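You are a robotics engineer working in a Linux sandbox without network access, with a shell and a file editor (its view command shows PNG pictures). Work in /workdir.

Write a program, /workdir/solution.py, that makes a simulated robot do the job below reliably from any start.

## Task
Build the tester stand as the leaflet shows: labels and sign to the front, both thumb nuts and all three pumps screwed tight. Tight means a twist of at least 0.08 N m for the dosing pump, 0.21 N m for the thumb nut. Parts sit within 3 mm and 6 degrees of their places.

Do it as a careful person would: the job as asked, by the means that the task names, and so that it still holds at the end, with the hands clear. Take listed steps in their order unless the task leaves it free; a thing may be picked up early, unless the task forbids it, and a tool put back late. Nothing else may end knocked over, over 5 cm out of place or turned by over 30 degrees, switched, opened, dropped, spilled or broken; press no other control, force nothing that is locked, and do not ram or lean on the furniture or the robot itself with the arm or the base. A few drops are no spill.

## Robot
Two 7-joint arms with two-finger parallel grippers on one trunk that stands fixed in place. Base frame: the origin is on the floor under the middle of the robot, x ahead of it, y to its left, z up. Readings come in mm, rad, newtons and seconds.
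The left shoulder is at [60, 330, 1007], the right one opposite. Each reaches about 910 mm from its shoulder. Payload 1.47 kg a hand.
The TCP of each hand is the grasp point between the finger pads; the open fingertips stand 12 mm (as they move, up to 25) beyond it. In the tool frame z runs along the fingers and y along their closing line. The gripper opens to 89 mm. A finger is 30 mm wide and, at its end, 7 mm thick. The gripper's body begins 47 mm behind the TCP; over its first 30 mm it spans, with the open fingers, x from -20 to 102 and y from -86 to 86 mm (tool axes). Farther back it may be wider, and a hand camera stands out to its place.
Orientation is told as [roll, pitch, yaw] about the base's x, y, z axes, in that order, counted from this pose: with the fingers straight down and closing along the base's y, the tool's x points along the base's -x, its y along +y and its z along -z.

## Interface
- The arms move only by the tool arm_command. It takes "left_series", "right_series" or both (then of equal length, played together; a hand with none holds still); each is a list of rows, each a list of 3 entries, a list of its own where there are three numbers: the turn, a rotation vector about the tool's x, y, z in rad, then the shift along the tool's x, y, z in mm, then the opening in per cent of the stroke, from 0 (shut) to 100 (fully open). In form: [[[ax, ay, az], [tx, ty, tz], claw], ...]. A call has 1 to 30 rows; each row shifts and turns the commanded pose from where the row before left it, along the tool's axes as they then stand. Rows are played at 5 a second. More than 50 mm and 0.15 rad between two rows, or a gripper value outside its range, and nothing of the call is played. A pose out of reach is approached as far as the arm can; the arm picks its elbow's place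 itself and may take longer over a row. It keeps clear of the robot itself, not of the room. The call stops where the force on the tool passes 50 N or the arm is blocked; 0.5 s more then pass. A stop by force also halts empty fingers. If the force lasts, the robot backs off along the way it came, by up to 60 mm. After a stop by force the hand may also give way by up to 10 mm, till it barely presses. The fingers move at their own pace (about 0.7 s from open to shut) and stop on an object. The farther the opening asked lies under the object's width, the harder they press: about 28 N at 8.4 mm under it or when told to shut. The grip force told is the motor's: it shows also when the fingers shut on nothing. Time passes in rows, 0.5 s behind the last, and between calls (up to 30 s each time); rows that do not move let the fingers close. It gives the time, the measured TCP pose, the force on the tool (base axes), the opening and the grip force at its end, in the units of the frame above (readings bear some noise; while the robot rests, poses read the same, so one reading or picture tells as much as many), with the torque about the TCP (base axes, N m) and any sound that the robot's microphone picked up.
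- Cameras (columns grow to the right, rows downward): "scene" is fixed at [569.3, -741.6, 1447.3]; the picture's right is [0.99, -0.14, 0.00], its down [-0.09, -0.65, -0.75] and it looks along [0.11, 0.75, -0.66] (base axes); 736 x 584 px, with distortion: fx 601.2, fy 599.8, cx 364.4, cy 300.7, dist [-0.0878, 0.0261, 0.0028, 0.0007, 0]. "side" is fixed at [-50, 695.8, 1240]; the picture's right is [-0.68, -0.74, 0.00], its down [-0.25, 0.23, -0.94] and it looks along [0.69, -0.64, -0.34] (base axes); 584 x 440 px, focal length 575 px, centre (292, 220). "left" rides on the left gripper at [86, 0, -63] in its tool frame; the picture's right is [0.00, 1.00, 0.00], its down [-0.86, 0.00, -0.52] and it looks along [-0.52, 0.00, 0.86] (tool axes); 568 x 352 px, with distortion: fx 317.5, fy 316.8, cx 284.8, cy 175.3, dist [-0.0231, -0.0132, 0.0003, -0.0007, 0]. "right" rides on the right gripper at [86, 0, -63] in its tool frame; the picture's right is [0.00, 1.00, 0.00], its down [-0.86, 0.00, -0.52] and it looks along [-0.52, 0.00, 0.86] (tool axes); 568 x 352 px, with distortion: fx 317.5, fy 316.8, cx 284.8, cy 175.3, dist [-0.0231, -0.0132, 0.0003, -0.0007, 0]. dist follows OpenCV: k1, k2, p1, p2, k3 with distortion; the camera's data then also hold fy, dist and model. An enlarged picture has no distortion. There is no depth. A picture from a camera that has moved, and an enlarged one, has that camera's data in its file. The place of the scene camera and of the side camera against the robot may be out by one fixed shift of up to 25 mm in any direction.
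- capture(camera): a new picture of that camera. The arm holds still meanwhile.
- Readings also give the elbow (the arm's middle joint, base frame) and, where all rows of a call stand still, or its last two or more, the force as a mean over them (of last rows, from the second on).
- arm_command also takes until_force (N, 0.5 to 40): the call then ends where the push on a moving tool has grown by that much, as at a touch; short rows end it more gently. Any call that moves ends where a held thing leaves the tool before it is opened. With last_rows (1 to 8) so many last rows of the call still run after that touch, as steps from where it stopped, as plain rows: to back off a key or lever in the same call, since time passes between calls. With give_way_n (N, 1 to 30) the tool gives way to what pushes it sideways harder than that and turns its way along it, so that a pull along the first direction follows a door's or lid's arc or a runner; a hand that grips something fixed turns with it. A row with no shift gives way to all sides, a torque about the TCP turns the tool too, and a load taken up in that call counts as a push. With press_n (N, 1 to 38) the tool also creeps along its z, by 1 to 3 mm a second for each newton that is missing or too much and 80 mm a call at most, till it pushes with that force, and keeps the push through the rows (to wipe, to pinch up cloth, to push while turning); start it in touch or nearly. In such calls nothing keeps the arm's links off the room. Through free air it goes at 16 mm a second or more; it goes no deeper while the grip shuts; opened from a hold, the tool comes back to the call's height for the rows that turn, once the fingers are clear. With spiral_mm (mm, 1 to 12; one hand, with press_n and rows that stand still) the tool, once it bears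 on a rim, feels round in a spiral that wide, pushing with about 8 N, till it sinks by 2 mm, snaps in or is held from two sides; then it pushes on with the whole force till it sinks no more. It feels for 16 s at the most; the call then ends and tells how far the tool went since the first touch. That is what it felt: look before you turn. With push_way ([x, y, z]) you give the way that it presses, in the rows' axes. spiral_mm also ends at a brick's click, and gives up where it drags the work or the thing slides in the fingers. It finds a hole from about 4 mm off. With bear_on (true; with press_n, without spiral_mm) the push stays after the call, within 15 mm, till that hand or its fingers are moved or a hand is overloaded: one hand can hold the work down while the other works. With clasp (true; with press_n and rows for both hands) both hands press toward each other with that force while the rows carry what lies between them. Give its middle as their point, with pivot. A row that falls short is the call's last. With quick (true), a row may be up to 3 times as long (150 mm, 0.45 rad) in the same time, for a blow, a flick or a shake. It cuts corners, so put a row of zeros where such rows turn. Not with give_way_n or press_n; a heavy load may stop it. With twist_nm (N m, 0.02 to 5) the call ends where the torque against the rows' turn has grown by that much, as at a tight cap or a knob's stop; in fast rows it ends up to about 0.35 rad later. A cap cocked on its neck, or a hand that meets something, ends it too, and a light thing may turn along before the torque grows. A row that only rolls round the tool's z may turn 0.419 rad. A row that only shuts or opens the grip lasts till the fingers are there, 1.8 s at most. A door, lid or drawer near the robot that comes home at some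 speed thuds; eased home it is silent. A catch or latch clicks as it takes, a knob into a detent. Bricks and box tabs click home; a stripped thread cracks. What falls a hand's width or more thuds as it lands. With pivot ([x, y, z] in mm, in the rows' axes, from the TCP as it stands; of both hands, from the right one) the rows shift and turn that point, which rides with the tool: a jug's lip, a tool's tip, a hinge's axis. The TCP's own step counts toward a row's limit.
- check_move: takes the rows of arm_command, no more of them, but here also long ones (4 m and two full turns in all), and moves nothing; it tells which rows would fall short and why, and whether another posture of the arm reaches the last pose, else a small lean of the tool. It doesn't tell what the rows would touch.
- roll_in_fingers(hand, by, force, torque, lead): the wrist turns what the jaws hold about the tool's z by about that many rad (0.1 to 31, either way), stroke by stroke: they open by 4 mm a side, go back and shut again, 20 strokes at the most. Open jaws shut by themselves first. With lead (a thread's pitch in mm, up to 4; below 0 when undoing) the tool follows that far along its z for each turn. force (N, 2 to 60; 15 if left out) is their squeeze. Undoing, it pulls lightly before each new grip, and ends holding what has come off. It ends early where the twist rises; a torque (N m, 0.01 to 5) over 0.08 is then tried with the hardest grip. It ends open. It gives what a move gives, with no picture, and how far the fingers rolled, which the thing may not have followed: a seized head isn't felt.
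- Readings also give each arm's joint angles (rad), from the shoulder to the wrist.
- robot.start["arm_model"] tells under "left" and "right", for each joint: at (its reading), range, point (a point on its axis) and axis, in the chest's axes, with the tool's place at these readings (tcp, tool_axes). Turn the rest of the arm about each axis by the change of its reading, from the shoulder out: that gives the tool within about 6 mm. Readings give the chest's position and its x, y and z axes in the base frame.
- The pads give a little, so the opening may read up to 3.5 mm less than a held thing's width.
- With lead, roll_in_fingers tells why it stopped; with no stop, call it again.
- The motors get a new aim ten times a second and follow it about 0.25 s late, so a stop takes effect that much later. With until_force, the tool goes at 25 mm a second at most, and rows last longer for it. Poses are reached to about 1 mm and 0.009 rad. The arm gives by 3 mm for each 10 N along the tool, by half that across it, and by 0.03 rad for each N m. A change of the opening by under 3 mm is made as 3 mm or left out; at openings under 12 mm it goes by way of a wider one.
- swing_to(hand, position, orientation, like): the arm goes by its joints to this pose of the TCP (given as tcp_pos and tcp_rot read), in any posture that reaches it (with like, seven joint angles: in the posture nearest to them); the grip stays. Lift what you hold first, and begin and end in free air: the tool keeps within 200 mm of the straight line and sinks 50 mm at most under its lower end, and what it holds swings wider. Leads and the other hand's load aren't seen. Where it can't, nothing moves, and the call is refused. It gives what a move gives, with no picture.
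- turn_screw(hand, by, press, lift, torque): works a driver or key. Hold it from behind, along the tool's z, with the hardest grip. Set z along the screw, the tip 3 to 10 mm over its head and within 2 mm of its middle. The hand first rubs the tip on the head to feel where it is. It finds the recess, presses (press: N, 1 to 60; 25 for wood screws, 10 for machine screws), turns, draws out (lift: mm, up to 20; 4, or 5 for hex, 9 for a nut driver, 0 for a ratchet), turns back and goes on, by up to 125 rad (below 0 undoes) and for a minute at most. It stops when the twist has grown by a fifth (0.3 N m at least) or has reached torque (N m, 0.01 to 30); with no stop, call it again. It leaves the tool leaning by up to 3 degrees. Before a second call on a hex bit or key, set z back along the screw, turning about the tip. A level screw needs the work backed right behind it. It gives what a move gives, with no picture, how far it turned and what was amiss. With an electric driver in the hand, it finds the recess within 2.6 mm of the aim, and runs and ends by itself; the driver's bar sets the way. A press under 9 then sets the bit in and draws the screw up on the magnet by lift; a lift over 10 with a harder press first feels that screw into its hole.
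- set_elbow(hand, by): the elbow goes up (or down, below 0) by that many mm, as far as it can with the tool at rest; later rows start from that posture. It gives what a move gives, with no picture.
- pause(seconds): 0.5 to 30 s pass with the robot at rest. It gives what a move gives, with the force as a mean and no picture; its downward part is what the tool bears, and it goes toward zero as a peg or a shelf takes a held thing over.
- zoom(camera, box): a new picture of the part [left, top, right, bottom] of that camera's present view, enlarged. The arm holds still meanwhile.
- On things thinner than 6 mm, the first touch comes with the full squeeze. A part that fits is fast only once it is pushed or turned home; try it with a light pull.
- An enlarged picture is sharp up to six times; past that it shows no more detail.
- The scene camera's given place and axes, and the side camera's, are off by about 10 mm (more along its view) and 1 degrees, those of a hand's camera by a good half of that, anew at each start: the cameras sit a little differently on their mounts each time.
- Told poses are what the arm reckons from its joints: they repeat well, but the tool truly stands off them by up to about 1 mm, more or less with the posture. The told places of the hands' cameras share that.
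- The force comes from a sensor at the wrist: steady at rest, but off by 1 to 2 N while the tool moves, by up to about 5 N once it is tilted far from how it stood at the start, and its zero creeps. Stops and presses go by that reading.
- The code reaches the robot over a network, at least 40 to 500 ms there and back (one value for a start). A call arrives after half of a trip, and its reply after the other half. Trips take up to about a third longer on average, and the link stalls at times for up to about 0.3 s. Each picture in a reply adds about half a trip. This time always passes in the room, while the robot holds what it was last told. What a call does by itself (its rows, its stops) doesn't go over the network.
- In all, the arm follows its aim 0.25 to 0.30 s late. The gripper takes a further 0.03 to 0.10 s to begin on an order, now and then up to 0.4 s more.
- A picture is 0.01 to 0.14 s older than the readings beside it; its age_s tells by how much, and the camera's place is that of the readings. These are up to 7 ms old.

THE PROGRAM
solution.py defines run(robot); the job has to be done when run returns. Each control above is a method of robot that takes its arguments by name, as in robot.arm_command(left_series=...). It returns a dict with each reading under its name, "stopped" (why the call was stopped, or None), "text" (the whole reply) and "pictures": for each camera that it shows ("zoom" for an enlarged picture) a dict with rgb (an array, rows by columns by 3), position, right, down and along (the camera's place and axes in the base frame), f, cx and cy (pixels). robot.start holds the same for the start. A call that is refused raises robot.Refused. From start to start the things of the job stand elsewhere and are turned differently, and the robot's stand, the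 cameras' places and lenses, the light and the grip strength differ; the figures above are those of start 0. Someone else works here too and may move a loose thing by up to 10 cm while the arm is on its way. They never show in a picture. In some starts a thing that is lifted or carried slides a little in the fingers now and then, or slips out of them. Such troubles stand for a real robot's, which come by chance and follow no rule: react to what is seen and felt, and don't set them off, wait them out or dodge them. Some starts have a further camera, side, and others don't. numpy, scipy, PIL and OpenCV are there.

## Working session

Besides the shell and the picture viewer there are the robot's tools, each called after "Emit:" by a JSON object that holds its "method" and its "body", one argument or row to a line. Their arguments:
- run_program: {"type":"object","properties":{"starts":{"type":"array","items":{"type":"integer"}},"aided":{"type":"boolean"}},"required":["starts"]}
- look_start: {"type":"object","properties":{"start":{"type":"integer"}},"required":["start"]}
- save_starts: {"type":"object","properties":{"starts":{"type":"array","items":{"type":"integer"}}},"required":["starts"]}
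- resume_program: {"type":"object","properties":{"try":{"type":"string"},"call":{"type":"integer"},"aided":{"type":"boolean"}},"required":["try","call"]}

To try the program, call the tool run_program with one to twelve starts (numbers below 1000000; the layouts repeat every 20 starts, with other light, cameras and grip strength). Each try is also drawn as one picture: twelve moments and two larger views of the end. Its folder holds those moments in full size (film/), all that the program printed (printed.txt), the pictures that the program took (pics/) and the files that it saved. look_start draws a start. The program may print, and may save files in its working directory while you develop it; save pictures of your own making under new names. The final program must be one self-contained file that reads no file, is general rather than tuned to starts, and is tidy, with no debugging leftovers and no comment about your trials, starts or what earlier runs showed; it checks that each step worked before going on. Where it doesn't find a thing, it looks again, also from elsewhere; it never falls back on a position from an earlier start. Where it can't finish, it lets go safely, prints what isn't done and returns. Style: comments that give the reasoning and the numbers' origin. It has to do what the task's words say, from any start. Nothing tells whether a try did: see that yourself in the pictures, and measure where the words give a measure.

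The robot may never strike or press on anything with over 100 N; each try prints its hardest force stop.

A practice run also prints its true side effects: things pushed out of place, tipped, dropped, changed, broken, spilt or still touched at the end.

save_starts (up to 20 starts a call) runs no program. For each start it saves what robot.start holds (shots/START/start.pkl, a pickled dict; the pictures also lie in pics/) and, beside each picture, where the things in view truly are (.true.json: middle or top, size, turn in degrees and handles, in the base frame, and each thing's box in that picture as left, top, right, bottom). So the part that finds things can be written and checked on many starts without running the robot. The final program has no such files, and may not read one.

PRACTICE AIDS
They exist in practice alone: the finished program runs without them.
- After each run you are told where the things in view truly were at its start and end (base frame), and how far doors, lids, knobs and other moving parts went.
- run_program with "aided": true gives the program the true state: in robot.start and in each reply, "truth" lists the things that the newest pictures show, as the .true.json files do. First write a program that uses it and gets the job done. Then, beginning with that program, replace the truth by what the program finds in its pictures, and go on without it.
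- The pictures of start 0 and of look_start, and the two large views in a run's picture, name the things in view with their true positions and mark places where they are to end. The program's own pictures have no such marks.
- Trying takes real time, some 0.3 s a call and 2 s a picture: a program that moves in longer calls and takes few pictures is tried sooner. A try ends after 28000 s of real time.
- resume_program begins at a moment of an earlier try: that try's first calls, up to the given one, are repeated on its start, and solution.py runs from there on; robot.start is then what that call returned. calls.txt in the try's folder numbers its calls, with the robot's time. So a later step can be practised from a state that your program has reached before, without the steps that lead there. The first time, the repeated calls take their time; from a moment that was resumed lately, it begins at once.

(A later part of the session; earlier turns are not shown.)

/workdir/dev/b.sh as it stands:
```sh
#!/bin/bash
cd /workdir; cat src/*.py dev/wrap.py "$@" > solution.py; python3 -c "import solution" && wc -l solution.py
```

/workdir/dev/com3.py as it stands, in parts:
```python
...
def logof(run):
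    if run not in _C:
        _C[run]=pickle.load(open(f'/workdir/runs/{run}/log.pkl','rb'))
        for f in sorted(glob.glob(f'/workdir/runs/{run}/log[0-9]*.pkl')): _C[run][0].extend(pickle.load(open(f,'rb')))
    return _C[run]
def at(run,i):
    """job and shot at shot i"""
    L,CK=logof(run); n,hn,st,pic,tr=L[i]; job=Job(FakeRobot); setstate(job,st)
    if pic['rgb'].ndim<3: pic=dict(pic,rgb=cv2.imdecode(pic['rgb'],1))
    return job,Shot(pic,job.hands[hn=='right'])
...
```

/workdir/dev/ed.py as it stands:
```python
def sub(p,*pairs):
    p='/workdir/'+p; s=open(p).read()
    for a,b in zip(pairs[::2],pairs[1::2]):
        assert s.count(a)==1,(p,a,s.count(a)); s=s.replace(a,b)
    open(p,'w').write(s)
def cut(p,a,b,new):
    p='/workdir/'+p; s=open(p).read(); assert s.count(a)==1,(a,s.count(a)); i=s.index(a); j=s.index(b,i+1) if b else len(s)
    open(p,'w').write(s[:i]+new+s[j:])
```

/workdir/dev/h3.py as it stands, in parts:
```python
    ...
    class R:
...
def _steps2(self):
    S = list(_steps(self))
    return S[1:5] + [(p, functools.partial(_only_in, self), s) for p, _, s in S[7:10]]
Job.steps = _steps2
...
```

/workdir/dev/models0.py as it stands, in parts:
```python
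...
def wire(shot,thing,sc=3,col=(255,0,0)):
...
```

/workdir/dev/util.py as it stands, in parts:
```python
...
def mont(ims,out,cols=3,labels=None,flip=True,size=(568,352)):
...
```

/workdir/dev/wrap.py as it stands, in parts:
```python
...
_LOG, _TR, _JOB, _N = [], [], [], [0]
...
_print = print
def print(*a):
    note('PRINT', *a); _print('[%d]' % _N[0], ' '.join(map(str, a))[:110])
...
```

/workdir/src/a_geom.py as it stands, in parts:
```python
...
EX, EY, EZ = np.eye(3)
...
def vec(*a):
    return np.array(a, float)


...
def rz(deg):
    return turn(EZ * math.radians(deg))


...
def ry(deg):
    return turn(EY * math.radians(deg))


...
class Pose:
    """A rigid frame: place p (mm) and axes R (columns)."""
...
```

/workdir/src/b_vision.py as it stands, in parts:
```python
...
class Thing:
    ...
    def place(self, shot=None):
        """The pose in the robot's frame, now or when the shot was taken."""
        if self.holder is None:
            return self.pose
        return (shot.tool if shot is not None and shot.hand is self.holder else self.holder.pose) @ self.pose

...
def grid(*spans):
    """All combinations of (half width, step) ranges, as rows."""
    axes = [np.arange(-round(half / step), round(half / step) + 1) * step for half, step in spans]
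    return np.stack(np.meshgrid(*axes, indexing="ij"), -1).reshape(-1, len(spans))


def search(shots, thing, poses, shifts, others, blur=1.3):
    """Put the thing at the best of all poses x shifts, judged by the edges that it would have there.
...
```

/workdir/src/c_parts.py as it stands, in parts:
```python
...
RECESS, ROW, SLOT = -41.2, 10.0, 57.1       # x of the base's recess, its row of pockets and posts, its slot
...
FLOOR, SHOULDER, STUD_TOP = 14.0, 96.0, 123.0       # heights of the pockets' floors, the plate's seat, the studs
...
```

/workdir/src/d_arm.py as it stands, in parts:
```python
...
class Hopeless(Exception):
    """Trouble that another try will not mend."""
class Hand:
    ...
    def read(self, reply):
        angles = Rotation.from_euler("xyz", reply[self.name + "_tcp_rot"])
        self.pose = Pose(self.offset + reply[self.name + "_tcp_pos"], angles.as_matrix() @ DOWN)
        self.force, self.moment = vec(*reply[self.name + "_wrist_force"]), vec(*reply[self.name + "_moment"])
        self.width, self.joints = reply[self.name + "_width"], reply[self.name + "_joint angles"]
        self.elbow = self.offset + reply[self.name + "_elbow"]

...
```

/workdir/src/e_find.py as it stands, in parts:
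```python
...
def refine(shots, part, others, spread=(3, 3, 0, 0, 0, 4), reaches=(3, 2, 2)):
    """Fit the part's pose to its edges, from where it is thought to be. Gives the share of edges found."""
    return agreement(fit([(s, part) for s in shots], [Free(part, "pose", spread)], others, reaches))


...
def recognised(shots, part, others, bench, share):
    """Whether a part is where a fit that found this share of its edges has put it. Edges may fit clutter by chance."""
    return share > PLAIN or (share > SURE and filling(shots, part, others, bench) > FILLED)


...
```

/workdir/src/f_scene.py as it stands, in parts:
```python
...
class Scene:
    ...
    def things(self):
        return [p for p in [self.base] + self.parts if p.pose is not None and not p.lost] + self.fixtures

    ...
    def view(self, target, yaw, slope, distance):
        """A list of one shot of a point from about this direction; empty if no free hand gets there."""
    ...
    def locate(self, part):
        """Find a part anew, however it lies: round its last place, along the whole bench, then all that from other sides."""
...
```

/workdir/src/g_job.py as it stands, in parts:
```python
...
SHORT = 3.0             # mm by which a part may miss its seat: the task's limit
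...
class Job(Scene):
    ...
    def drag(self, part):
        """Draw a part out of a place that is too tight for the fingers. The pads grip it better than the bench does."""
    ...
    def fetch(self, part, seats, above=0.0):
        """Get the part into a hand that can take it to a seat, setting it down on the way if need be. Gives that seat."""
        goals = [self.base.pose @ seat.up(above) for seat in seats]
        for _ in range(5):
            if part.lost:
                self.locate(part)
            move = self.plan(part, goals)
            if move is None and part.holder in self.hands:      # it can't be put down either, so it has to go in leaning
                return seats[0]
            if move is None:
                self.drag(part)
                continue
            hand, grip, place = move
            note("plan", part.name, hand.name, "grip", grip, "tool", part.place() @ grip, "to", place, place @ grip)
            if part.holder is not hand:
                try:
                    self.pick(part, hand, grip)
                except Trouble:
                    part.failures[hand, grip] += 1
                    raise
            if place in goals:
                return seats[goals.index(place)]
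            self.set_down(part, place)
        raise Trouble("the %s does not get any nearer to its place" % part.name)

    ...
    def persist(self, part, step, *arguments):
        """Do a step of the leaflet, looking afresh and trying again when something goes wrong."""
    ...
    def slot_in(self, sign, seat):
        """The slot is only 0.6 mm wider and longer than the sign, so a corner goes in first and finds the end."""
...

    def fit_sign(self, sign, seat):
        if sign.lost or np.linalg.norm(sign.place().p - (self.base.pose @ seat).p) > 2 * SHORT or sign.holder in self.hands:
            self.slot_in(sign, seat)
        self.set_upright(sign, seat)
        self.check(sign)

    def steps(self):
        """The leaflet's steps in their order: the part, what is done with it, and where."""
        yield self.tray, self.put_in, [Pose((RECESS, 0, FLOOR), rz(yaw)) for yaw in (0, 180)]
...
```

```bash
cd /workdir; cat > /tmp/e.py <<'E'
exec(open('/workdir/dev/ed.py').read())
sub('src/g_job.py','''            if move is None:
                self.drag(part)
                continue
''','''            if move is None and not part.rests:     # more room wouldn't help: it is too wide to be taken off the bench
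                raise Hopeless("the fingers can't get at the %s as it lies" % part.name)
            if move is None:
                self.drag(part)
                continue
''',
'''        if sign.lost or np.linalg.norm(sign.place().p - (self.base.pose @ seat).p) > 2 * SHORT or sign.holder in self.hands:
            self.slot_in(sign, seat)
''','''        if sign.lost:
            self.locate(sign)
            if sign.pose.R[0, 0] < 0:       # its outline is the same from behind, but it doesn't turn round in so short a fall
                sign.pose = sign.pose @ Pose(R=rz(180))
        if sign.holder in self.hands or np.linalg.norm(sign.place().p - (self.base.pose @ seat).p) > 2 * SHORT or sign.place().tilt > 6:
            self.slot_in(sign, seat)
''')
E
python3 /tmp/e.py
sed -e "s/_PLAN = .*/_PLAN = dict(P={'dosing pump': .25, 'sign': 1})/" -e "s/for p, _, s in S\[7:10\]\]/for p, _, s in S[9:10]] + S[10:]/" -e "s/>1000/>1500/" dev/h3.py > dev/h4.py; sed -i "s/'dosing pump': .25/'dosing pump': .5/" dev/h4.py; grep -n "_PLAN =\|S\[9" dev/h4.py; dev/b.sh dev/h4.py
```

```text
5:_PLAN = dict(P={'dosing pump': .5, 'sign': 1})
44:    return S[1:5] + [(p, functools.partial(_only_in, self), s) for p, _, s in S[9:10]] + S[10:]
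2337 solution.py
```

Emit:
{"method": "run_program", "body": {
  "starts": [20,21,22,23,24,25,26,27,28,29]
}}

```text
start 20: the program ran to its end; ended at 602 s after 238 calls; force stops 0; side effects: none; picture: runs/069_start20/film.png
truly, at the start (base frame, mm): tester bottle middle [586.0, 307.0, 792.0], turned -70.0 degrees; tester bottle middle [567.0, 406.0, 792.0], turned -103.0 degrees; tester bottle middle [568.0, 216.0, 792.0], turned -81.0 degrees; locking plate middle [685.0, 330.0, 758.0], turned -90.0 degrees; drip tray middle [638.0, -281.0, 749.0], turned -87.0 degrees; tester sign middle [770.0, 290.0, 841.0], turned -90.0 degrees; dosing pump middle [748.0, -230.0, 812.0], turned -90.0 degrees; dosing pump middle [748.0, -300.0, 812.0], turned -90.0 degrees; dosing pump middle [748.0, -370.0, 812.0], turned -90.0 degrees; thumb nut middle [558.0, -235.0, 748.0], turned -74.0 degrees; thumb nut middle [586.0, -297.0, 748.0], turned -90.0 degrees
truly, at the end (base frame, mm): tester bottle middle [710.0, 71.0, 806.0], turned -90.0 degrees; tester bottle middle [710.0, 0.0, 806.0], turned -90.0 degrees; tester bottle middle [710.0, -72.0, 806.0], turned -90.0 degrees; locking plate middle [711.0, -1.0, 839.0], turned -90.0 degrees; drip tray middle [638.0, -281.0, 749.0], turned -87.0 degrees; tester sign middle [759.0, -1.0, 849.0], turned -90.0 degrees; dosing pump middle [707.0, 77.0, 833.0], turned -149.0 degrees; dosing pump middle [748.0, -300.0, 812.0], turned -90.0 degrees; dosing pump middle [748.0, -370.0, 812.0], turned -90.0 degrees; thumb nut middle [558.0, -235.0, 748.0], turned -74.0 degrees; thumb nut middle [586.0, -297.0, 748.0], turned -90.0 degrees
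[108] trouble: the right hand stopped: HARNESS drop at [699.  67. 997.]
[120] found dosing pump (548.4, 150.2, 755.8; yaw 155.6, tilt 89.8) [ 0.9 -0.4  0. ]
[145] found dosing pump (556.2, 239.8, 755.7; yaw -89.7, tilt 89.9) [-0.  1.  0.]
[163] in; nozzle -58 seat -60
[175] trouble: the left hand stopped: HARNESS drop at [753. -46. 970.]
[183] trouble: the sign has slid in the fingers
[237] The stand is built.
calls 238 shots 52 wall 851

start 21: the program ran to its end; ended at 608 s after 196 calls; force stops 0; side effects: none; picture: runs/069_start21/film.png
truly, at the start (base frame, mm): tester bottle middle [608.0, 303.0, 792.0], turned -88.0 degrees; tester bottle middle [572.0, 406.0, 792.0], turned -137.0 degrees; tester bottle middle [577.0, 151.0, 792.0], turned -111.0 degrees; locking plate middle [685.0, 330.0, 758.0], turned -90.0 degrees; drip tray middle [664.0, -268.0, 749.0], turned -91.0 degrees; tester sign middle [770.0, 290.0, 841.0], turned -90.0 degrees; dosing pump middle [748.0, -230.0, 812.0], turned -90.0 degrees; dosing pump middle [748.0, -300.0, 812.0], turned -90.0 degrees; dosing pump middle [748.0, -370.0, 812.0], turned -90.0 degrees; thumb nut middle [583.0, -94.0, 748.0], turned -74.0 degrees; thumb nut middle [550.0, -201.0, 748.0], turned -91.0 degrees
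truly, at the end (base frame, mm): tester bottle middle [710.0, 71.0, 806.0], turned -90.0 degrees; tester bottle middle [710.0, 0.0, 806.0], turned -90.0 degrees; tester bottle middle [710.0, -72.0, 806.0], turned -90.0 degrees; locking plate middle [709.0, -1.0, 839.0], turned -90.0 degrees; drip tray middle [664.0, -268.0, 749.0], turned -91.0 degrees; tester sign middle [816.0, 116.0, 791.0], turned -90.0 degrees; dosing pump middle [706.0, 77.0, 833.0], turned -148.0 degrees; dosing pump middle [748.0, -300.0, 812.0], turned -90.0 degrees; dosing pump middle [748.0, -370.0, 812.0], turned -90.0 degrees; thumb nut middle [583.0, -94.0, 748.0], turned -74.0 degrees; thumb nut middle [550.0, -201.0, 748.0], turned -91.0 degrees
[111] trouble: the right hand stopped: HARNESS drop at [717. -10. 997.]
[124] found dosing pump (591.6, 121.7, 756.5; yaw 107.7, tilt 89.9) [ 0.3 -1.  -0. ]
[148] found dosing pump (555.1, 239.2, 756.6; yaw -89.8, tilt 89.9) [-0.  1. -0.]
[167] in; nozzle -58 seat -60
[181] trouble: the left hand stopped: HARNESS drop at [758.   8. 972.]
[195] found sign (895.0, 114.3, 742.8; yaw -0.8, tilt 58.2) [-0.9  0.   0.5]
[195] Given up: the fingers can't get at the sign as it lies. Not done: sign.
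calls 196 shots 45 wall 824

start 22: the program ran to its end; ended at 364 s after 151 calls; force stops 0; side effects: none; picture: runs/069_start22/film.png
truly, at the start (base frame, mm): tester bottle middle [580.0, 296.0, 792.0], turned -68.0 degrees; tester bottle middle [542.0, 411.0, 792.0], turned -118.0 degrees; tester bottle middle [553.0, 110.0, 792.0], turned -99.0 degrees; locking plate middle [685.0, 330.0, 758.0], turned -90.0 degrees; drip tray middle [615.0, -262.0, 749.0], turned -104.0 degrees; tester sign middle [770.0, 290.0, 841.0], turned -90.0 degrees; dosing pump middle [748.0, -230.0, 812.0], turned -90.0 degrees; dosing pump middle [748.0, -300.0, 812.0], turned -90.0 degrees; dosing pump middle [748.0, -370.0, 812.0], turned -90.0 degrees; thumb nut middle [542.0, -121.0, 748.0], turned -97.0 degrees; thumb nut middle [535.0, -291.0, 748.0], turned -105.0 degrees
truly, at the end (base frame, mm): tester bottle middle [711.0, 72.0, 806.0], turned -90.0 degrees; tester bottle middle [710.0, 0.0, 806.0], turned -90.0 degrees; tester bottle middle [710.0, -72.0, 806.0], turned -90.0 degrees; locking plate middle [710.0, 0.0, 839.0], turned -90.0 degrees; drip tray middle [615.0, -262.0, 749.0], turned -104.0 degrees; tester sign middle [762.0, 26.0, 858.0], turned -90.0 degrees; dosing pump middle [704.0, 72.0, 833.0], turned -91.0 degrees; dosing pump middle [748.0, -300.0, 812.0], turned -90.0 degrees; dosing pump middle [748.0, -370.0, 812.0], turned -90.0 degrees; thumb nut middle [542.0, -121.0, 748.0], turned -97.0 degrees; thumb nut middle [535.0, -291.0, 748.0], turned -105.0 degrees
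[125] in; nozzle -2 seat 0
[138] trouble: the left hand stopped: HARNESS drop at [750. -48. 970.]
[146] trouble: the sign has slid in the fingers
[150] found sign (664.7, 64.5, 881.3; yaw -21.7, tilt 86.8) [ 0.9 -0.4  0.1]
[150] Given up: the fingers can't get at the sign as it lies. Not done: sign.
calls 151 shots 31 wall 553

start 23: the program ran to its end; ended at 388 s after 175 calls; force stops 0; side effects: none; picture: runs/069_start23/film.png
truly, at the start (base frame, mm): tester bottle middle [586.0, 312.0, 792.0], turned -93.0 degrees; tester bottle middle [540.0, 410.0, 792.0], turned -113.0 degrees; tester bottle middle [560.0, 209.0, 792.0], turned -81.0 degrees; locking plate middle [685.0, 330.0, 758.0], turned -90.0 degrees; drip tray middle [611.0, -264.0, 749.0], turned -87.0 degrees; tester sign middle [770.0, 290.0, 841.0], turned -90.0 degrees; dosing pump middle [748.0, -230.0, 812.0], turned -90.0 degrees; dosing pump middle [748.0, -300.0, 812.0], turned -90.0 degrees; dosing pump middle [748.0, -370.0, 812.0], turned -90.0 degrees; thumb nut middle [548.0, -218.0, 748.0], turned -116.0 degrees; thumb nut middle [543.0, -270.0, 748.0], turned -105.0 degrees
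truly, at the end (base frame, mm): tester bottle middle [710.0, 72.0, 806.0], turned -90.0 degrees; tester bottle middle [710.0, 0.0, 806.0], turned -90.0 degrees; tester bottle middle [711.0, -72.0, 806.0], turned -90.0 degrees; locking plate middle [710.0, -1.0, 839.0], turned -90.0 degrees; drip tray middle [611.0, -264.0, 749.0], turned -87.0 degrees; tester sign middle [757.0, 0.0, 849.0], turned -90.0 degrees; dosing pump middle [703.0, 72.0, 833.0], turned -91.0 degrees; dosing pump middle [748.0, -300.0, 812.0], turned -90.0 degrees; dosing pump middle [748.0, -370.0, 812.0], turned -90.0 degrees; thumb nut middle [548.0, -218.0, 748.0], turned -116.0 degrees; thumb nut middle [543.0, -270.0, 748.0], turned -105.0 degrees
[126] in; nozzle -2 seat 0
[139] trouble: the left hand stopped: HARNESS drop at [748. -48. 969.]
[147] trouble: the sign has slid in the fingers
[174] The stand is built.
calls 175 shots 35 wall 533

start 24: the program ran to its end; ended at 597 s after 225 calls; force stops 0; side effects: none; picture: runs/069_start24/film.png
truly, at the start (base frame, mm): tester bottle middle [574.0, 296.0, 792.0], turned -74.0 degrees; tester bottle middle [609.0, 414.0, 792.0], turned -105.0 degrees; tester bottle middle [559.0, 200.0, 792.0], turned -104.0 degrees; locking plate middle [685.0, 330.0, 758.0], turned -90.0 degrees; drip tray middle [651.0, -296.0, 749.0], turned -89.0 degrees; tester sign middle [770.0, 290.0, 841.0], turned -90.0 degrees; dosing pump middle [748.0, -230.0, 812.0], turned -90.0 degrees; dosing pump middle [748.0, -300.0, 812.0], turned -90.0 degrees; dosing pump middle [748.0, -370.0, 812.0], turned -90.0 degrees; thumb nut middle [549.0, -212.0, 748.0], turned -61.0 degrees; thumb nut middle [577.0, -282.0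, 748.0], turned -76.0 degrees; tester stand base middle [700.0, 0.0, 801.0], turned -90.0 degrees
truly, at the end (base frame, mm): tester bottle middle [710.0, 72.0, 806.0], turned -89.0 degrees; tester bottle middle [711.0, 0.0, 806.0], turned -90.0 degrees; tester bottle middle [710.0, -72.0, 806.0], turned -90.0 degrees; locking plate middle [711.0, -1.0, 839.0], turned -90.0 degrees; drip tray middle [651.0, -296.0, 749.0], turned -89.0 degrees; tester sign middle [742.0, 247.0, 772.0], turned -94.0 degrees; dosing pump middle [704.0, 70.0, 833.0], turned -71.0 degrees; dosing pump middle [748.0, -300.0, 812.0], turned -90.0 degrees; dosing pump middle [748.0, -370.0, 812.0], turned -90.0 degrees; thumb nut middle [549.0, -212.0, 748.0], turned -61.0 degrees; thumb nut middle [577.0, -282.0, 748.0], turned -76.0 degrees
[50] trouble: the left hand stopped: stopped in row 5 (left hand): the held thing left the tool; the commanded pose
[64] found yellow bottle (616.6, 294.3, 740.8; yaw 7.3, tilt 0.1) [0. 0. 1.]
[92] trouble: the left hand stopped: stopped in row 11 (left hand): the held thing left the tool; the commanded pos
[106] found green bottle (593.7, 260.4, 762.0; yaw 4.6, tilt 89.8) [-1.  -0.1  0. ]
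[130] found green bottle (549.6, 260.0, 740.7; yaw 45.2, tilt 0.1) [-0. -0.  1.]
[197] in; nozzle 18 seat 0
[214] trouble: the left hand stopped: HARNESS drop at [766. 187. 970.]
[223] found sign (648.4, 253.2, 757.3; yaw -3.8, tilt 80.8) [ 1.  -0.1  0.2]
[223] Given up: the fingers can't get at the sign as it lies. Not done: sign.
calls 225 shots 50 wall 765

start 25: the program ran to its end; ended at 814 s after 187 calls; force stops 0; side effects: none; picture: runs/069_start25/film.png
truly, at the start (base frame, mm): tester bottle middle [570.0, 307.0, 792.0], turned -83.0 degrees; tester bottle middle [571.0, 402.0, 792.0], turned -112.0 degrees; tester bottle middle [555.0, 99.0, 792.0], turned -59.0 degrees; locking plate middle [685.0, 330.0, 758.0], turned -90.0 degrees; drip tray middle [677.0, -270.0, 749.0], turned -96.0 degrees; tester sign middle [770.0, 290.0, 841.0], turned -90.0 degrees; dosing pump middle [748.0, -230.0, 812.0], turned -90.0 degrees; dosing pump middle [748.0, -300.0, 812.0], turned -90.0 degrees; dosing pump middle [748.0, -370.0, 812.0], turned -90.0 degrees; thumb nut middle [541.0, -251.0, 748.0], turned -67.0 degrees; thumb nut middle [594.0, -183.0, 748.0], turned -85.0 degrees
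truly, at the end (base frame, mm): tester bottle middle [710.0, 72.0, 806.0], turned -90.0 degrees; tester bottle middle [710.0, 0.0, 806.0], turned -90.0 degrees; tester bottle middle [710.0, -72.0, 806.0], turned -90.0 degrees; locking plate middle [711.0, 0.0, 839.0], turned -90.0 degrees; drip tray middle [677.0, -270.0, 749.0], turned -96.0 degrees; tester sign middle [772.0, 290.0, 841.0], turned -90.0 degrees; dosing pump middle [767.0, -92.0, 763.0], turned -76.0 degrees; dosing pump middle [748.0, -300.0, 812.0], turned -90.0 degrees; dosing pump middle [748.0, -370.0, 812.0], turned -90.0 degrees; thumb nut middle [541.0, -251.0, 748.0], turned -67.0 degrees; thumb nut middle [594.0, -183.0, 748.0], turned -85.0 degrees
[113] trouble: the right hand stopped: HARNESS drop at [726. -64. 977.]
[134] found dosing pump (910.9, -646.9, 755.6; yaw -56.5, tilt 90.0) [ 0.6 -0.8  0. ]
[134] trouble: no hand can bring the dosing pump from where it is to its place
[149] found dosing pump (740.8, -60.5, 793.7; yaw 136.0, tilt 84.0) [-0.7  0.7 -0.1]
[149] trouble: no hand can bring the dosing pump from where it is to its place
[171] found dosing pump (904.5, -648.4, 755.6; yaw 152.8, tilt 90.0) [ 0.9 -0.5  0. ]
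[171] trouble: no hand can bring the dosing pump from where it is to its place
[186] found dosing pump (715.0, -35.6, 777.0; yaw -116.9, tilt 0.0) [-0. -0.  1.]
[186] trouble: no hand can bring the dosing pump from where it is to its place
[186] Given up: the dosing pump could not be fitted. Not done: dosing pump, sign.
calls 187 shots 51 wall 1253

start 26: the program ran to its end; ended at 350 s after 145 calls; force stops 0; side effects: none; picture: runs/069_start26/film.png
truly, at the start (base frame, mm): tester bottle middle [546.0, 298.0, 792.0], turned -83.0 degrees; tester bottle middle [557.0, 398.0, 792.0], turned -137.0 degrees; tester bottle middle [613.0, 252.0, 792.0], turned -84.0 degrees; locking plate middle [685.0, 330.0, 758.0], turned -90.0 degrees; drip tray middle [639.0, -278.0, 749.0], turned -70.0 degrees; tester sign middle [770.0, 290.0, 841.0], turned -90.0 degrees; dosing pump middle [748.0, -230.0, 812.0], turned -90.0 degrees; dosing pump middle [748.0, -300.0, 812.0], turned -90.0 degrees; dosing pump middle [748.0, -370.0, 812.0], turned -90.0 degrees; thumb nut middle [555.0, -186.0, 748.0], turned -60.0 degrees; thumb nut middle [533.0, -315.0, 748.0], turned -65.0 degrees; tester stand base middle [700.0, 0.0, 801.0], turned -90.0 degrees
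truly, at the end (base frame, mm): tester bottle middle [710.0, 72.0, 806.0], turned -90.0 degrees; tester bottle middle [710.0, -1.0, 806.0], turned -90.0 degrees; tester bottle middle [710.0, -72.0, 806.0], turned -90.0 degrees; locking plate middle [710.0, -1.0, 839.0], turned -90.0 degrees; drip tray middle [639.0, -278.0, 749.0], turned -70.0 degrees; tester sign middle [733.0, 267.0, 771.0], turned -81.0 degrees; dosing pump middle [703.0, 72.0, 833.0], turned -91.0 degrees; dosing pump middle [748.0, -300.0, 812.0], turned -90.0 degrees; dosing pump middle [748.0, -370.0, 812.0], turned -90.0 degrees; thumb nut middle [555.0, -186.0, 748.0], turned -60.0 degrees; thumb nut middle [533.0, -315.0, 748.0], turned -65.0 degrees
[121] in; nozzle -2 seat 0
[134] trouble: the left hand stopped: HARNESS drop at [767. 245. 969.]
[143] found sign (640.6, 252.4, 755.2; yaw -171.0, tilt 80.9) [1.  0.2 0.2]
[143] Given up: the fingers can't get at the sign as it lies. Not done: sign.
calls 145 shots 32 wall 504

start 27: the program ran to its end; ended at 570 s after 190 calls; force stops 0; side effects: none; picture: runs/069_start27/film.png
truly, at the start (base frame, mm): tester bottle middle [594.0, 295.0, 792.0], turned -61.0 degrees; tester bottle middle [575.0, 397.0, 792.0], turned -75.0 degrees; tester bottle middle [591.0, 191.0, 792.0], turned -93.0 degrees; locking plate middle [685.0, 330.0, 758.0], turned -90.0 degrees; drip tray middle [677.0, -334.0, 749.0], turned -94.0 degrees; tester sign middle [770.0, 290.0, 841.0], turned -90.0 degrees; dosing pump middle [748.0, -230.0, 812.0], turned -90.0 degrees; dosing pump middle [748.0, -300.0, 812.0], turned -90.0 degrees; dosing pump middle [748.0, -370.0, 812.0], turned -90.0 degrees; thumb nut middle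 [558.0, -221.0, 748.0], turned -102.0 degrees; thumb nut middle [585.0, -284.0, 748.0], turned -68.0 degrees; tester stand base middle [700.0, 0.0, 801.0], turned -90.0 degrees
truly, at the end (base frame, mm): tester bottle middle [710.0, 71.0, 806.0], turned -90.0 degrees; tester bottle middle [710.0, -1.0, 806.0], turned -90.0 degrees; tester bottle middle [710.0, -72.0, 806.0], turned -90.0 degrees; locking plate middle [711.0, -1.0, 839.0], turned -90.0 degrees; drip tray middle [677.0, -334.0, 749.0], turned -94.0 degrees; tester sign middle [762.0, 0.0, 849.0], turned -90.0 degrees; dosing pump middle [704.0, 72.0, 833.0], turned -91.0 degrees; dosing pump middle [748.0, -300.0, 812.0], turned -90.0 degrees; dosing pump middle [748.0, -370.0, 812.0], turned -90.0 degrees; thumb nut middle [558.0, -221.0, 748.0], turned -102.0 degrees; thumb nut middle [585.0, -284.0, 748.0], turned -68.0 degrees
[31] trouble: the right hand stopped: stopped in row 9 (right hand): the held thing left the tool; the commanded po
[46] found orange bottle (592.8, 192.2, 740.4; yaw -3.1, tilt 0.2) [ 0. -0.  1.]
[136] trouble: the right hand stopped: HARNESS drop at [ 749. -230.  997.]
[140] found dosing pump (897.3, -271.5, 755.6; yaw 142.8, tilt 90.0) [-0.8  0.6 -0. ]
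[140] trouble: no hand can bring the dosing pump from where it is to its place
[149] found dosing pump (758.1, -232.3, 832.5; yaw -22.1, tilt 0.0) [-0.  0.  1.]
[167] in; nozzle -1 seat 0
[180] trouble: the left hand stopped: HARNESS drop at [749. -46. 972.]
[189] found sign (829.5, 24.6, 754.2; yaw 54.3, tilt 3.9) [-0.   0.1  1. ]
[189] Given up: the fingers can't get at the sign as it lies. Not done: sign.
calls 190 shots 42 wall 845

start 28: the program ran to its end; ended at 381 s after 152 calls; force stops 0; side effects: none; picture: runs/069_start28/film.png
truly, at the start (base frame, mm): tester bottle middle [568.0, 293.0, 792.0], turned -95.0 degrees; tester bottle middle [571.0, 422.0, 792.0], turned -112.0 degrees; tester bottle middle [606.0, 198.0, 792.0], turned -80.0 degrees; locking plate middle [685.0, 330.0, 758.0], turned -90.0 degrees; drip tray middle [634.0, -264.0, 749.0], turned -99.0 degrees; tester sign middle [770.0, 290.0, 841.0], turned -90.0 degrees; dosing pump middle [748.0, -230.0, 812.0], turned -90.0 degrees; dosing pump middle [748.0, -300.0, 812.0], turned -90.0 degrees; dosing pump middle [748.0, -370.0, 812.0], turned -90.0 degrees; thumb nut middle [536.0, -256.0, 748.0], turned -116.0 degrees; thumb nut middle [565.0, -336.0, 748.0], turned -87.0 degrees; tester stand base middle [700.0, 0.0, 801.0], turned -90.0 degrees
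truly, at the end (base frame, mm): tester bottle middle [710.0, 72.0, 806.0], turned -90.0 degrees; tester bottle middle [710.0, 0.0, 806.0], turned -90.0 degrees; tester bottle middle [710.0, -72.0, 806.0], turned -90.0 degrees; locking plate middle [711.0, -1.0, 839.0], turned -90.0 degrees; drip tray middle [634.0, -264.0, 749.0], turned -99.0 degrees; tester sign middle [662.0, 233.0, 761.0], turned -55.0 degrees; dosing pump middle [704.0, 72.0, 833.0], turned -91.0 degrees; dosing pump middle [748.0, -300.0, 812.0], turned -90.0 degrees; dosing pump middle [748.0, -370.0, 812.0], turned -90.0 degrees; thumb nut middle [536.0, -256.0, 748.0], turned -116.0 degrees; thumb nut middle [565.0, -336.0, 748.0], turned -87.0 degrees
[127] in; nozzle -2 seat 0
[140] trouble: the left hand stopped: HARNESS drop at [766. 156. 969.]
[151] found sign (585.0, 177.1, 748.1; yaw -144.8, tilt 82.5) [0.8 0.6 0.1]
[151] Given up: the fingers can't get at the sign as it lies. Not done: sign.
calls 152 shots 32 wall 549

start 29: the program ran to its end; ended at 419 s after 161 calls; force stops 0; side effects: none; picture: runs/069_start29/film.png
truly, at the start (base frame, mm): tester bottle middle [562.0, 318.0, 792.0], turned -97.0 degrees; tester bottle middle [563.0, 417.0, 792.0], turned -112.0 degrees; tester bottle middle [568.0, 149.0, 792.0], turned -98.0 degrees; locking plate middle [685.0, 330.0, 758.0], turned -90.0 degrees; drip tray middle [668.0, -313.0, 749.0], turned -89.0 degrees; tester sign middle [770.0, 290.0, 841.0], turned -90.0 degrees; dosing pump middle [748.0, -230.0, 812.0], turned -90.0 degrees; dosing pump middle [748.0, -300.0, 812.0], turned -90.0 degrees; dosing pump middle [748.0, -370.0, 812.0], turned -90.0 degrees; thumb nut middle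 [563.0, -177.0, 748.0], turned -124.0 degrees; thumb nut middle [554.0, -309.0, 748.0], turned -112.0 degrees
truly, at the end (base frame, mm): tester bottle middle [710.0, 72.0, 806.0], turned -90.0 degrees; tester bottle middle [710.0, -1.0, 806.0], turned -90.0 degrees; tester bottle middle [711.0, -72.0, 806.0], turned -90.0 degrees; locking plate middle [709.0, 0.0, 839.0], turned -90.0 degrees; drip tray middle [668.0, -313.0, 749.0], turned -89.0 degrees; tester sign middle [841.0, 116.0, 758.0], turned -92.0 degrees; dosing pump middle [704.0, 75.0, 833.0], turned -118.0 degrees; dosing pump middle [748.0, -300.0, 812.0], turned -90.0 degrees; dosing pump middle [748.0, -370.0, 812.0], turned -90.0 degrees; thumb nut middle [563.0, -177.0, 748.0], turned -124.0 degrees; thumb nut middle [554.0, -309.0, 748.0], turned -112.0 degrees
[115] trouble: the right hand stopped: HARNESS drop at [ 750. -228.  997.]
[127] found dosing pump (563.6, -365.5, 755.6; yaw -80.6, tilt 89.9) [-0.2  1.   0. ]
[143] in; nozzle -29 seat -30
[156] trouble: the left hand stopped: HARNESS drop at [758.   8. 970.]
[160] found sign (936.0, 111.7, 743.0; yaw 177.6, tilt 80.6) [-1.   0.   0.2]
[160] Given up: the fingers can't get at the sign as it lies. Not done: sign.
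calls 161 shots 34 wall 581
```

```bash
cd /workdir; for s in 27 22; do awk '/LOCATE [0-9]* sign/{f=1} f' runs/069_start$s/trace.txt | grep -v "# refine\| n=" | cut -c1-170 | head -40; done; cat > /tmp/a.py <<'E'
exec(open('/workdir/dev/com3.py').read())
out=[]
for run in ('069_start27','069_start22'):
    n=len(logof(run)[0])
    for i in range(n-3,n):
        j,s=at(run,i); out.append(wire(s,[t for t in j.things() if t.tone is not None],sc=2))
mont(out,'pics/m.png',cols=3,labels=list(range(len(out))),flip=False,size=(568,352))
E
python3 /tmp/a.py
```

```text
   # ==== LOCATE 3 sign call 182 shot 39
184 t=0.0 capt l shot 39
186 t=0.0 capt l shot 40
189 t=0.0 capt l shot 41
   # cand sign False share 0.52 unrest 27.4 merit 1.26 (844.6, 20.8, 742.8; yaw 57.4, tilt 4.9) [-0.1  0.1  1. ]
   # cand sign False share 0.72 unrest 31.6 merit 1.44 (831.7, 24.5, 751.0; yaw 55.2, tilt 4.5) [-0.   0.1  1. ]
   # cand sign False share 0.53 unrest 25.8 merit 1.26 (841.9, 20.8, 745.5; yaw 56.4, tilt 4.0) [-0.   0.1  1. ]
   # cand sign False share 0.71 unrest 39.2 merit 1.43 (829.5, 24.6, 754.2; yaw 54.3, tilt 3.9) [-0.   0.1  1. ]
   # found sign (829.5, 24.6, 754.2; yaw 54.3, tilt 3.9) [-0.   0.1  1. ]
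   # PRINT Given up: the fingers can't get at the sign as it lies. Not done: sign.
   # ==== LOCATE 0 sign call 148 shot 30
150 t=0.0 capt l shot 30
   # cand sign True share 0.52 unrest 0.0 merit 1.51 (850.7, 144.1, 742.5; yaw 103.4, tilt 90.0) [ 0.2 -1.  -0. ]
   # cand sign False share 0.56 unrest 26.1 merit 1.29 (804.6, 25.9, 748.8; yaw -21.2, tilt 5.8) [-0.1 -0.1  1. ]
   # cand sign True share 0.63 unrest 2.4 merit 1.49 (866.5, -2.3, 746.0; yaw -16.6, tilt 52.1) [-0.7  0.3  0.6]
   # cand sign True share 0.51 unrest 35.8 merit 0.99 (661.7, 67.2, 884.9; yaw -21.9, tilt 87.2) [ 0.9 -0.4  0. ]
   # cand sign False share 0.54 unrest 35.5 merit 0.98 (664.7, 64.5, 881.3; yaw -21.7, tilt 86.8) [ 0.9 -0.4  0.1]
   # found sign (664.7, 64.5, 881.3; yaw -21.7, tilt 86.8) [ 0.9 -0.4  0.1]
   # PRINT Given up: the fingers can't get at the sign as it lies. Not done: sign.
```

View /workdir/pics/m.png

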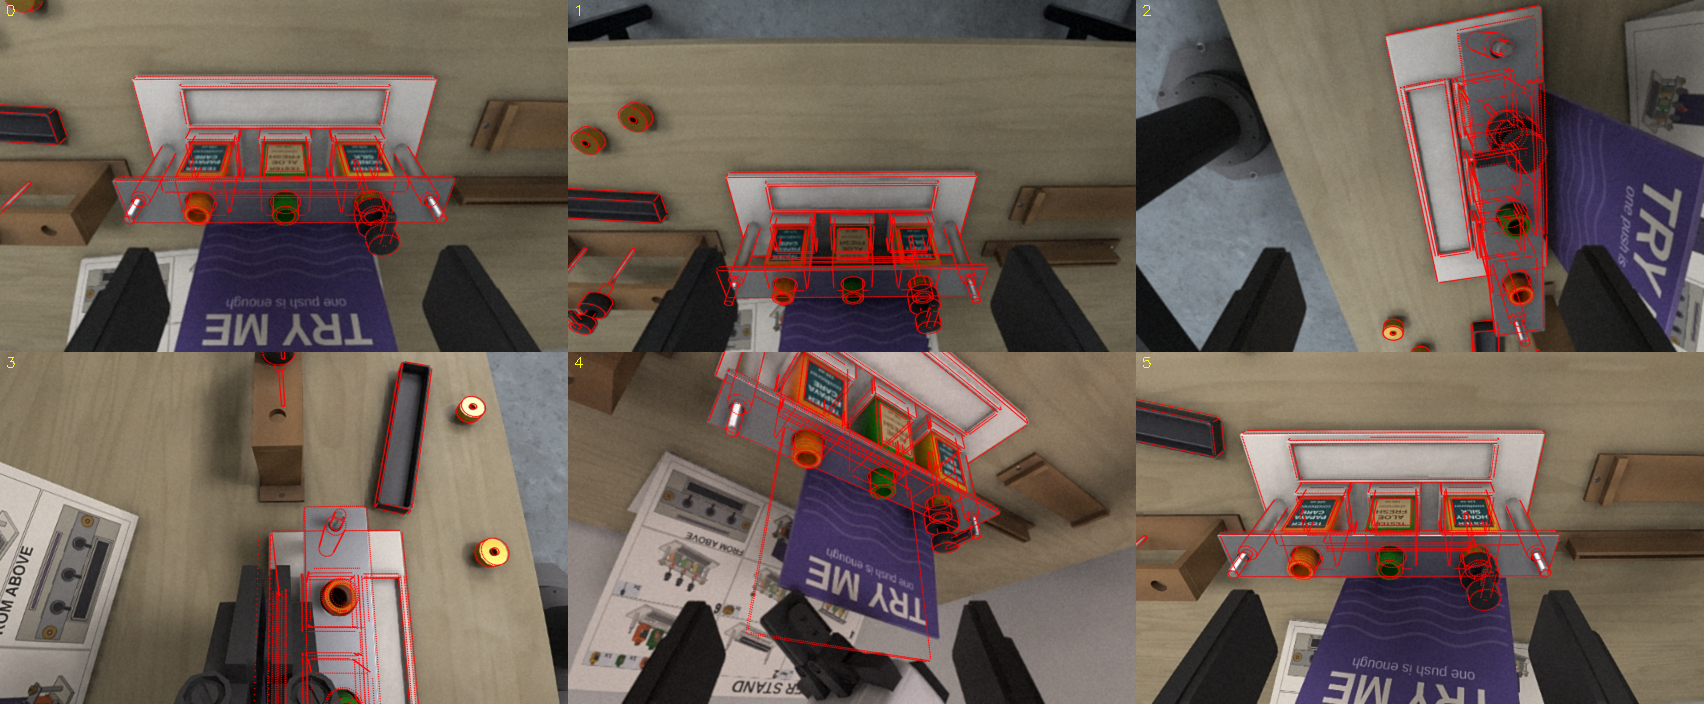

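```bash
cd /workdir; cat > /tmp/e.py <<'E'
exec(open('/workdir/dev/ed.py').read())
sub('src/g_job.py','''    def fit_sign(self, sign, seat):
        if sign.lost:
            self.locate(sign)
            if sign.pose.R[0, 0] < 0:       # its outline is the same from behind, but it doesn't turn round in so short a fall
                sign.pose = sign.pose @ Pose(R=rz(180))
        if sign.holder in self.hands or np.linalg.norm(sign.place().p - (self.base.pose @ seat).p) > 2 * SHORT or sign.place().tilt > 6:
            self.slot_in(sign, seat)
''','''    def locate_sign(self, sign):
        """Find the sign anew. If it has come down on its edge, it is too tall for the views that are aimed at the bench."""
        foot = vec(*sign.place().p[:2], self.bench + FLOOR)
        sign.holder, sign.pose, sign.lost = None, Pose(foot), False
        shots, others = [shot for yaw in (25, -25) for shot in self.view(foot + 110 * EZ, yaw, 60, 330)], self.things()
        if shots:
            leans = [Pose(foot, self.base.pose.R @ ry(lean)) for lean in grid((20, 2.5))[:, 0]]
            search(shots, sign, leans, grid((24, 3), (60, 3), (18, 3)), others, blur=2.5)
        if not shots or not recognised(shots, sign, others, self.bench, refine(shots, sign, others, (4, 4, 4, 3, 3, 3), (5, 3, 2, 2))):
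            self.locate(sign)
        if sign.pose.R[0, 0] < 0:       # its outline is the same from behind, but it doesn't turn round in so short a fall
            sign.pose = sign.pose @ Pose(R=rz(180))

    def fit_sign(self, sign, seat):
        if sign.lost:
            self.locate_sign(sign)
        off = (self.base.pose @ seat).inv @ sign.place()
        if sign.holder in self.hands or np.linalg.norm(off.p) > 2 * SHORT or off.tilt > 6:
            self.slot_in(sign, seat)
''')
E
python3 /tmp/e.py; cat dev/res.py; cat dev/x30.py
```

```text
# usage: res.py RUN CHECKPOINT experiment.py   -> builds solution.py for resume_program, prints the call number
import sys,pickle,base64,subprocess,re
run,ck,exp=sys.argv[1],sys.argv[2],sys.argv[3]
CK=pickle.load(open(f'/workdir/runs/{run}/loc.pkl','rb')) if ck[0]=='L' else pickle.load(open(f'/workdir/runs/{run}/log.pkl','rb'))[1]
ck=int(ck.lstrip('L'))
n,st=CK[ck]
s0=pickle.load(open('/workdir/shots/0/start.pkl','rb'))
start={k:v for k,v in s0.items() if k.endswith(('tcp_pos','tcp_rot','wrist_force','moment','width','elbow','angles')) or k=='chest position'}
start['pictures']={h:{k:[float(x) for x in s0['pictures'][h][k]] for k in('position','right','down','along')} for h in('left','right')}
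src=open('/workdir/dev/com3.py').read(); ss=src[src.index('def setstate'):src.index('_C={}')]
import numpy as np
def plain(x):
    if isinstance(x,np.ndarray): return x.tolist()
    if isinstance(x,dict): return {k:plain(v) for k,v in x.items()}
    if isinstance(x,(list,tuple)): return [plain(v) for v in x]
    if isinstance(x,np.generic): return x.item()
    return x
open('/tmp/res_extra.py','w').write(f'''
_ST={plain(st)!r}
_ST['offs']=[np.array(o) for o in _ST.get('offs',[[0.,0,0]]*2)]
_START={plain(start)!r}
{ss}
def _run(spy):
    spy.start=_START
    job=Job(spy); setstate(job,_ST)
    r=spy.pause(seconds=0.5)
    for h in job.hands: h.read(r)
    experiment(job)
'''+open(exp).read())
subprocess.run(['/workdir/dev/b.sh','/tmp/res_extra.py']); print('resume',run,'call',n, [c[0] for c in CK])
TRIES=4
def _only_in(self, pump, seats):
    seat = self.insert(pump, seats, pump.thread.start)
    self.let_go(pump, self.base, seat.up(pump.thread.start))
    self.check(pump); _print('[%d] in; nozzle' % _N[0], round(self.nozzle(pump)), 'seat', round(seat.yaw))
_loc = Scene.locate
def _loc2(self, part):
    _loc(self, part); _print('[%d] found' % _N[0], part.name, part.pose, np.round(part.pose.R[:, 2], 1))
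Scene.locate = _loc2
def experiment(job):
    pump=[p for p in job.pumps if p.lost][0]
    for p,y in zip(job.pumps,(0,0,0)):
        p.home=p.pose if not p.lost else job.fixtures[2].pose@Pose((0,-70,0))
    yaws = sorted(range(-180, 180, 30), key=abs)
    try: job.persist(pump, functools.partial(_only_in, job), [Pose((ROW, -72, FLOOR + NECK_TOP - 11), rz(yaw)) for yaw in yaws])
    except Hopeless as e: print(e)
```

```bash
cd /workdir; cat > dev/x31.py <<'E'
TRIES=4
_ls=Job.locate_sign
def _ls2(self,sign):
    _ls(self,sign); _print('[%d] sign at'%_N[0], sign.pose)
Job.locate_sign=_ls2
def experiment(job):
    try: job.persist(job.sign, job.fit_sign, Pose((SLOT, 0, FLOOR)))
    except Hopeless as e: print(e)
E
python3 dev/res.py 069_start22 L0 dev/x31.py
```

```text
2334 solution.py
resume 069_start22 call 148 [148]
```

Emit:
{"method": "resume_program", "body": {
  "try": "069_start22",
  "call": 148
}}

```text
start 22: the program ran to its end; ended at 354 s after 8 calls; force stops 0; side effects: none; picture: runs/070_start22/film.png
truly, at the start (base frame, mm): tester bottle middle [580.0, 296.0, 792.0], turned -68.0 degrees; tester bottle middle [542.0, 411.0, 792.0], turned -118.0 degrees; tester bottle middle [553.0, 110.0, 792.0], turned -99.0 degrees; locking plate middle [685.0, 330.0, 758.0], turned -90.0 degrees; drip tray middle [615.0, -262.0, 749.0], turned -104.0 degrees; tester sign middle [770.0, 290.0, 841.0], turned -90.0 degrees; dosing pump middle [748.0, -230.0, 812.0], turned -90.0 degrees; dosing pump middle [748.0, -300.0, 812.0], turned -90.0 degrees; dosing pump middle [748.0, -370.0, 812.0], turned -90.0 degrees; thumb nut middle [542.0, -121.0, 748.0], turned -97.0 degrees; thumb nut middle [535.0, -291.0, 748.0], turned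 -105.0 degrees
truly, at the end (base frame, mm): tester bottle middle [711.0, 72.0, 806.0], turned -90.0 degrees; tester bottle middle [710.0, 0.0, 806.0], turned -90.0 degrees; tester bottle middle [710.0, -72.0, 806.0], turned -90.0 degrees; locking plate middle [710.0, 0.0, 839.0], turned -90.0 degrees; drip tray middle [615.0, -262.0, 749.0], turned -104.0 degrees; tester sign middle [763.0, 26.0, 858.0], turned -90.0 degrees; dosing pump middle [704.0, 72.0, 833.0], turned -91.0 degrees; dosing pump middle [748.0, -300.0, 812.0], turned -90.0 degrees; dosing pump middle [748.0, -370.0, 812.0], turned -90.0 degrees; thumb nut middle [542.0, -121.0, 748.0], turned -97.0 degrees; thumb nut middle [535.0, -291.0, 748.0], turned -105.0 degrees; tester stand base middle [700.0, 0.0, 801.0], turned -90.0 degrees; leaflet middle [1045.0, 23.0, 873.0], turned -100.0 degrees
[8] sign at (803.9, 13.8, 740.8; yaw 7.9, tilt 5.4)
[8] the fingers can't get at the sign as it lies
calls 8 shots 3 wall 39
```

```bash
cd /workdir; grep -v "# cand" runs/070_start22/trace.txt | cut -c1-170 | head -30; cat > /tmp/a.py <<'E'
exec(open('/workdir/dev/com3.py').read())
out=[]
for i in range(3):
    j,s=at('070_start22',i); out.append(wire(s,[t for t in j.things() if t.tone is not None],sc=2))
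mont(out,'pics/m.png',cols=2,labels=list(range(len(out))),flip=False,size=(852,528))
E
python3 /tmp/a.py
```

```text
1 t=332.1 paus r n=0  (479.9, -398.3, 1023.3; yaw 179.9, tilt 0.4) F[-0.3  0.2 -0.3] M[-0.02 -0.05  0.01] w=88.9 q[0.6 -0.2 -0.7 2.1 -0.1 1.3 -0.0]
   # ==== STEP sign call 1
2 t=335.8 arm_ l n=15  (593.9, -45.7, 1011.9; yaw 24.9, tilt 28.8) F[0.4 0.3 0.1] M[-0.04  0.05 -0.02] w=88.9 q[0.4 0.5 0.5 1.4 -0.8 1.2 -1.6]
3 t=0.0 capt l shot 0
4 t=341.3 arm_ l n=23  (479.4, 400.0, 1022.4; yaw 179.9, tilt 0.2) F[ 0.3  0.1 -0.6] M[-0.03  0.04 -0.01] w=88.9 q[-0.2 -0.2 0.0 2.1 0.0 1.2 -0.2]
5 t=346.7 arm_ r n=23  (600.9, 107.2, 1012.2; yaw -25.0, tilt 29.0) F[-1.2 -0.8  0.6] M[ 0.12 -0.12  0.1 ] w=88.9 q[0.9 0.7 -0.2 1.1 -0.4 1.2 -1.8]
6 t=0.0 capt r shot 1
   # refine ('sign', (773.7, 26.0, 758.5; yaw -1.7, tilt 3.8)) 0.45 cpu 0.1 
   # ==== LOCATE 0 sign call 6 shot 2
7 t=354.2 arm_ r n=6  (644.9, 18.1, 986.1; yaw -0.1, tilt 3.8) F[-0.5 -0.1 -0.1] M[ 0.02 -0.08  0.01] w=88.9 q[0.5 0.8 0.1 0.9 -0.1 1.4 -2.6]
8 t=0.0 capt r shot 2
   # refine ('sign', (876.9, -37.1, 740.5; yaw -111.5, tilt 0.1)) 0.29 cpu 0.0 
   # refine ('sign', (877.0, -37.8, 740.5; yaw -111.5, tilt 0.0)) 0.3 cpu 0.0 
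   # refine ('sign', (877.7, -32.1, 769.7; yaw -113.1, tilt 13.6)) 0.37 cpu 0.0 
   # refine ('sign', (880.6, 23.0, 741.8; yaw -114.4, tilt 39.8)) 0.36 cpu 0.0 
   # refine ('sign', (891.8, 55.6, 743.9; yaw -112.1, tilt 79.0)) 0.3 cpu 0.0 
   # refine ('sign', (955.2, 15.6, 776.2; yaw 41.3, tilt 45.4)) 0.29 cpu 0.0 
   # refine ('sign', (981.1, 35.2, 759.0; yaw 21.6, tilt 89.9)) 0.25 cpu 0.0 
   # refine ('sign', (985.2, 37.2, 742.5; yaw 21.0, tilt 90.0)) 0.29 cpu 0.0 
   # refine ('sign', (953.5, -33.7, 844.3; yaw 12.7, tilt 80.2)) 0.33 cpu 0.0 
   # refine ('sign', (958.1, -32.1, 785.0; yaw -12.9, tilt 89.8)) 0.21 cpu 0.0 
   # refine ('sign', (957.3, -31.5, 744.8; yaw -13.2, tilt 82.0)) 0.25 cpu 0.0 
   # refine ('sign', (886.1, -26.5, 796.6; yaw 76.6, tilt 11.2)) 0.34 cpu 0.0 
   # refine ('sign', (885.5, 26.5, 741.9; yaw 75.6, tilt 39.3)) 0.18 cpu 0.0 
   # refine ('sign', (892.5, 58.9, 742.5; yaw 73.7, tilt 76.5)) 0.28 cpu 0.0 
   # refine ('sign', (787.2, -59.5, 754.5; yaw 67.8, tilt 1.8)) 0.31 cpu 0.0 
   # refine ('sign', (750.7, -35.5, 795.3; yaw 77.7, tilt 32.1)) 0.29 cpu 0.0 
   # refine ('sign', (721.3, -1.0, 854.7; yaw 123.7, tilt 78.0)) 0.36 cpu 0.0 
   # refine ('sign', (867.6, -40.4, 740.5; yaw 71.9, tilt 0.2)) 0.21 cpu 0.0 
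   # refine ('sign', (867.2, -40.7, 740.5; yaw 71.7, tilt 0.2)) 0.27 cpu 0.0 
```

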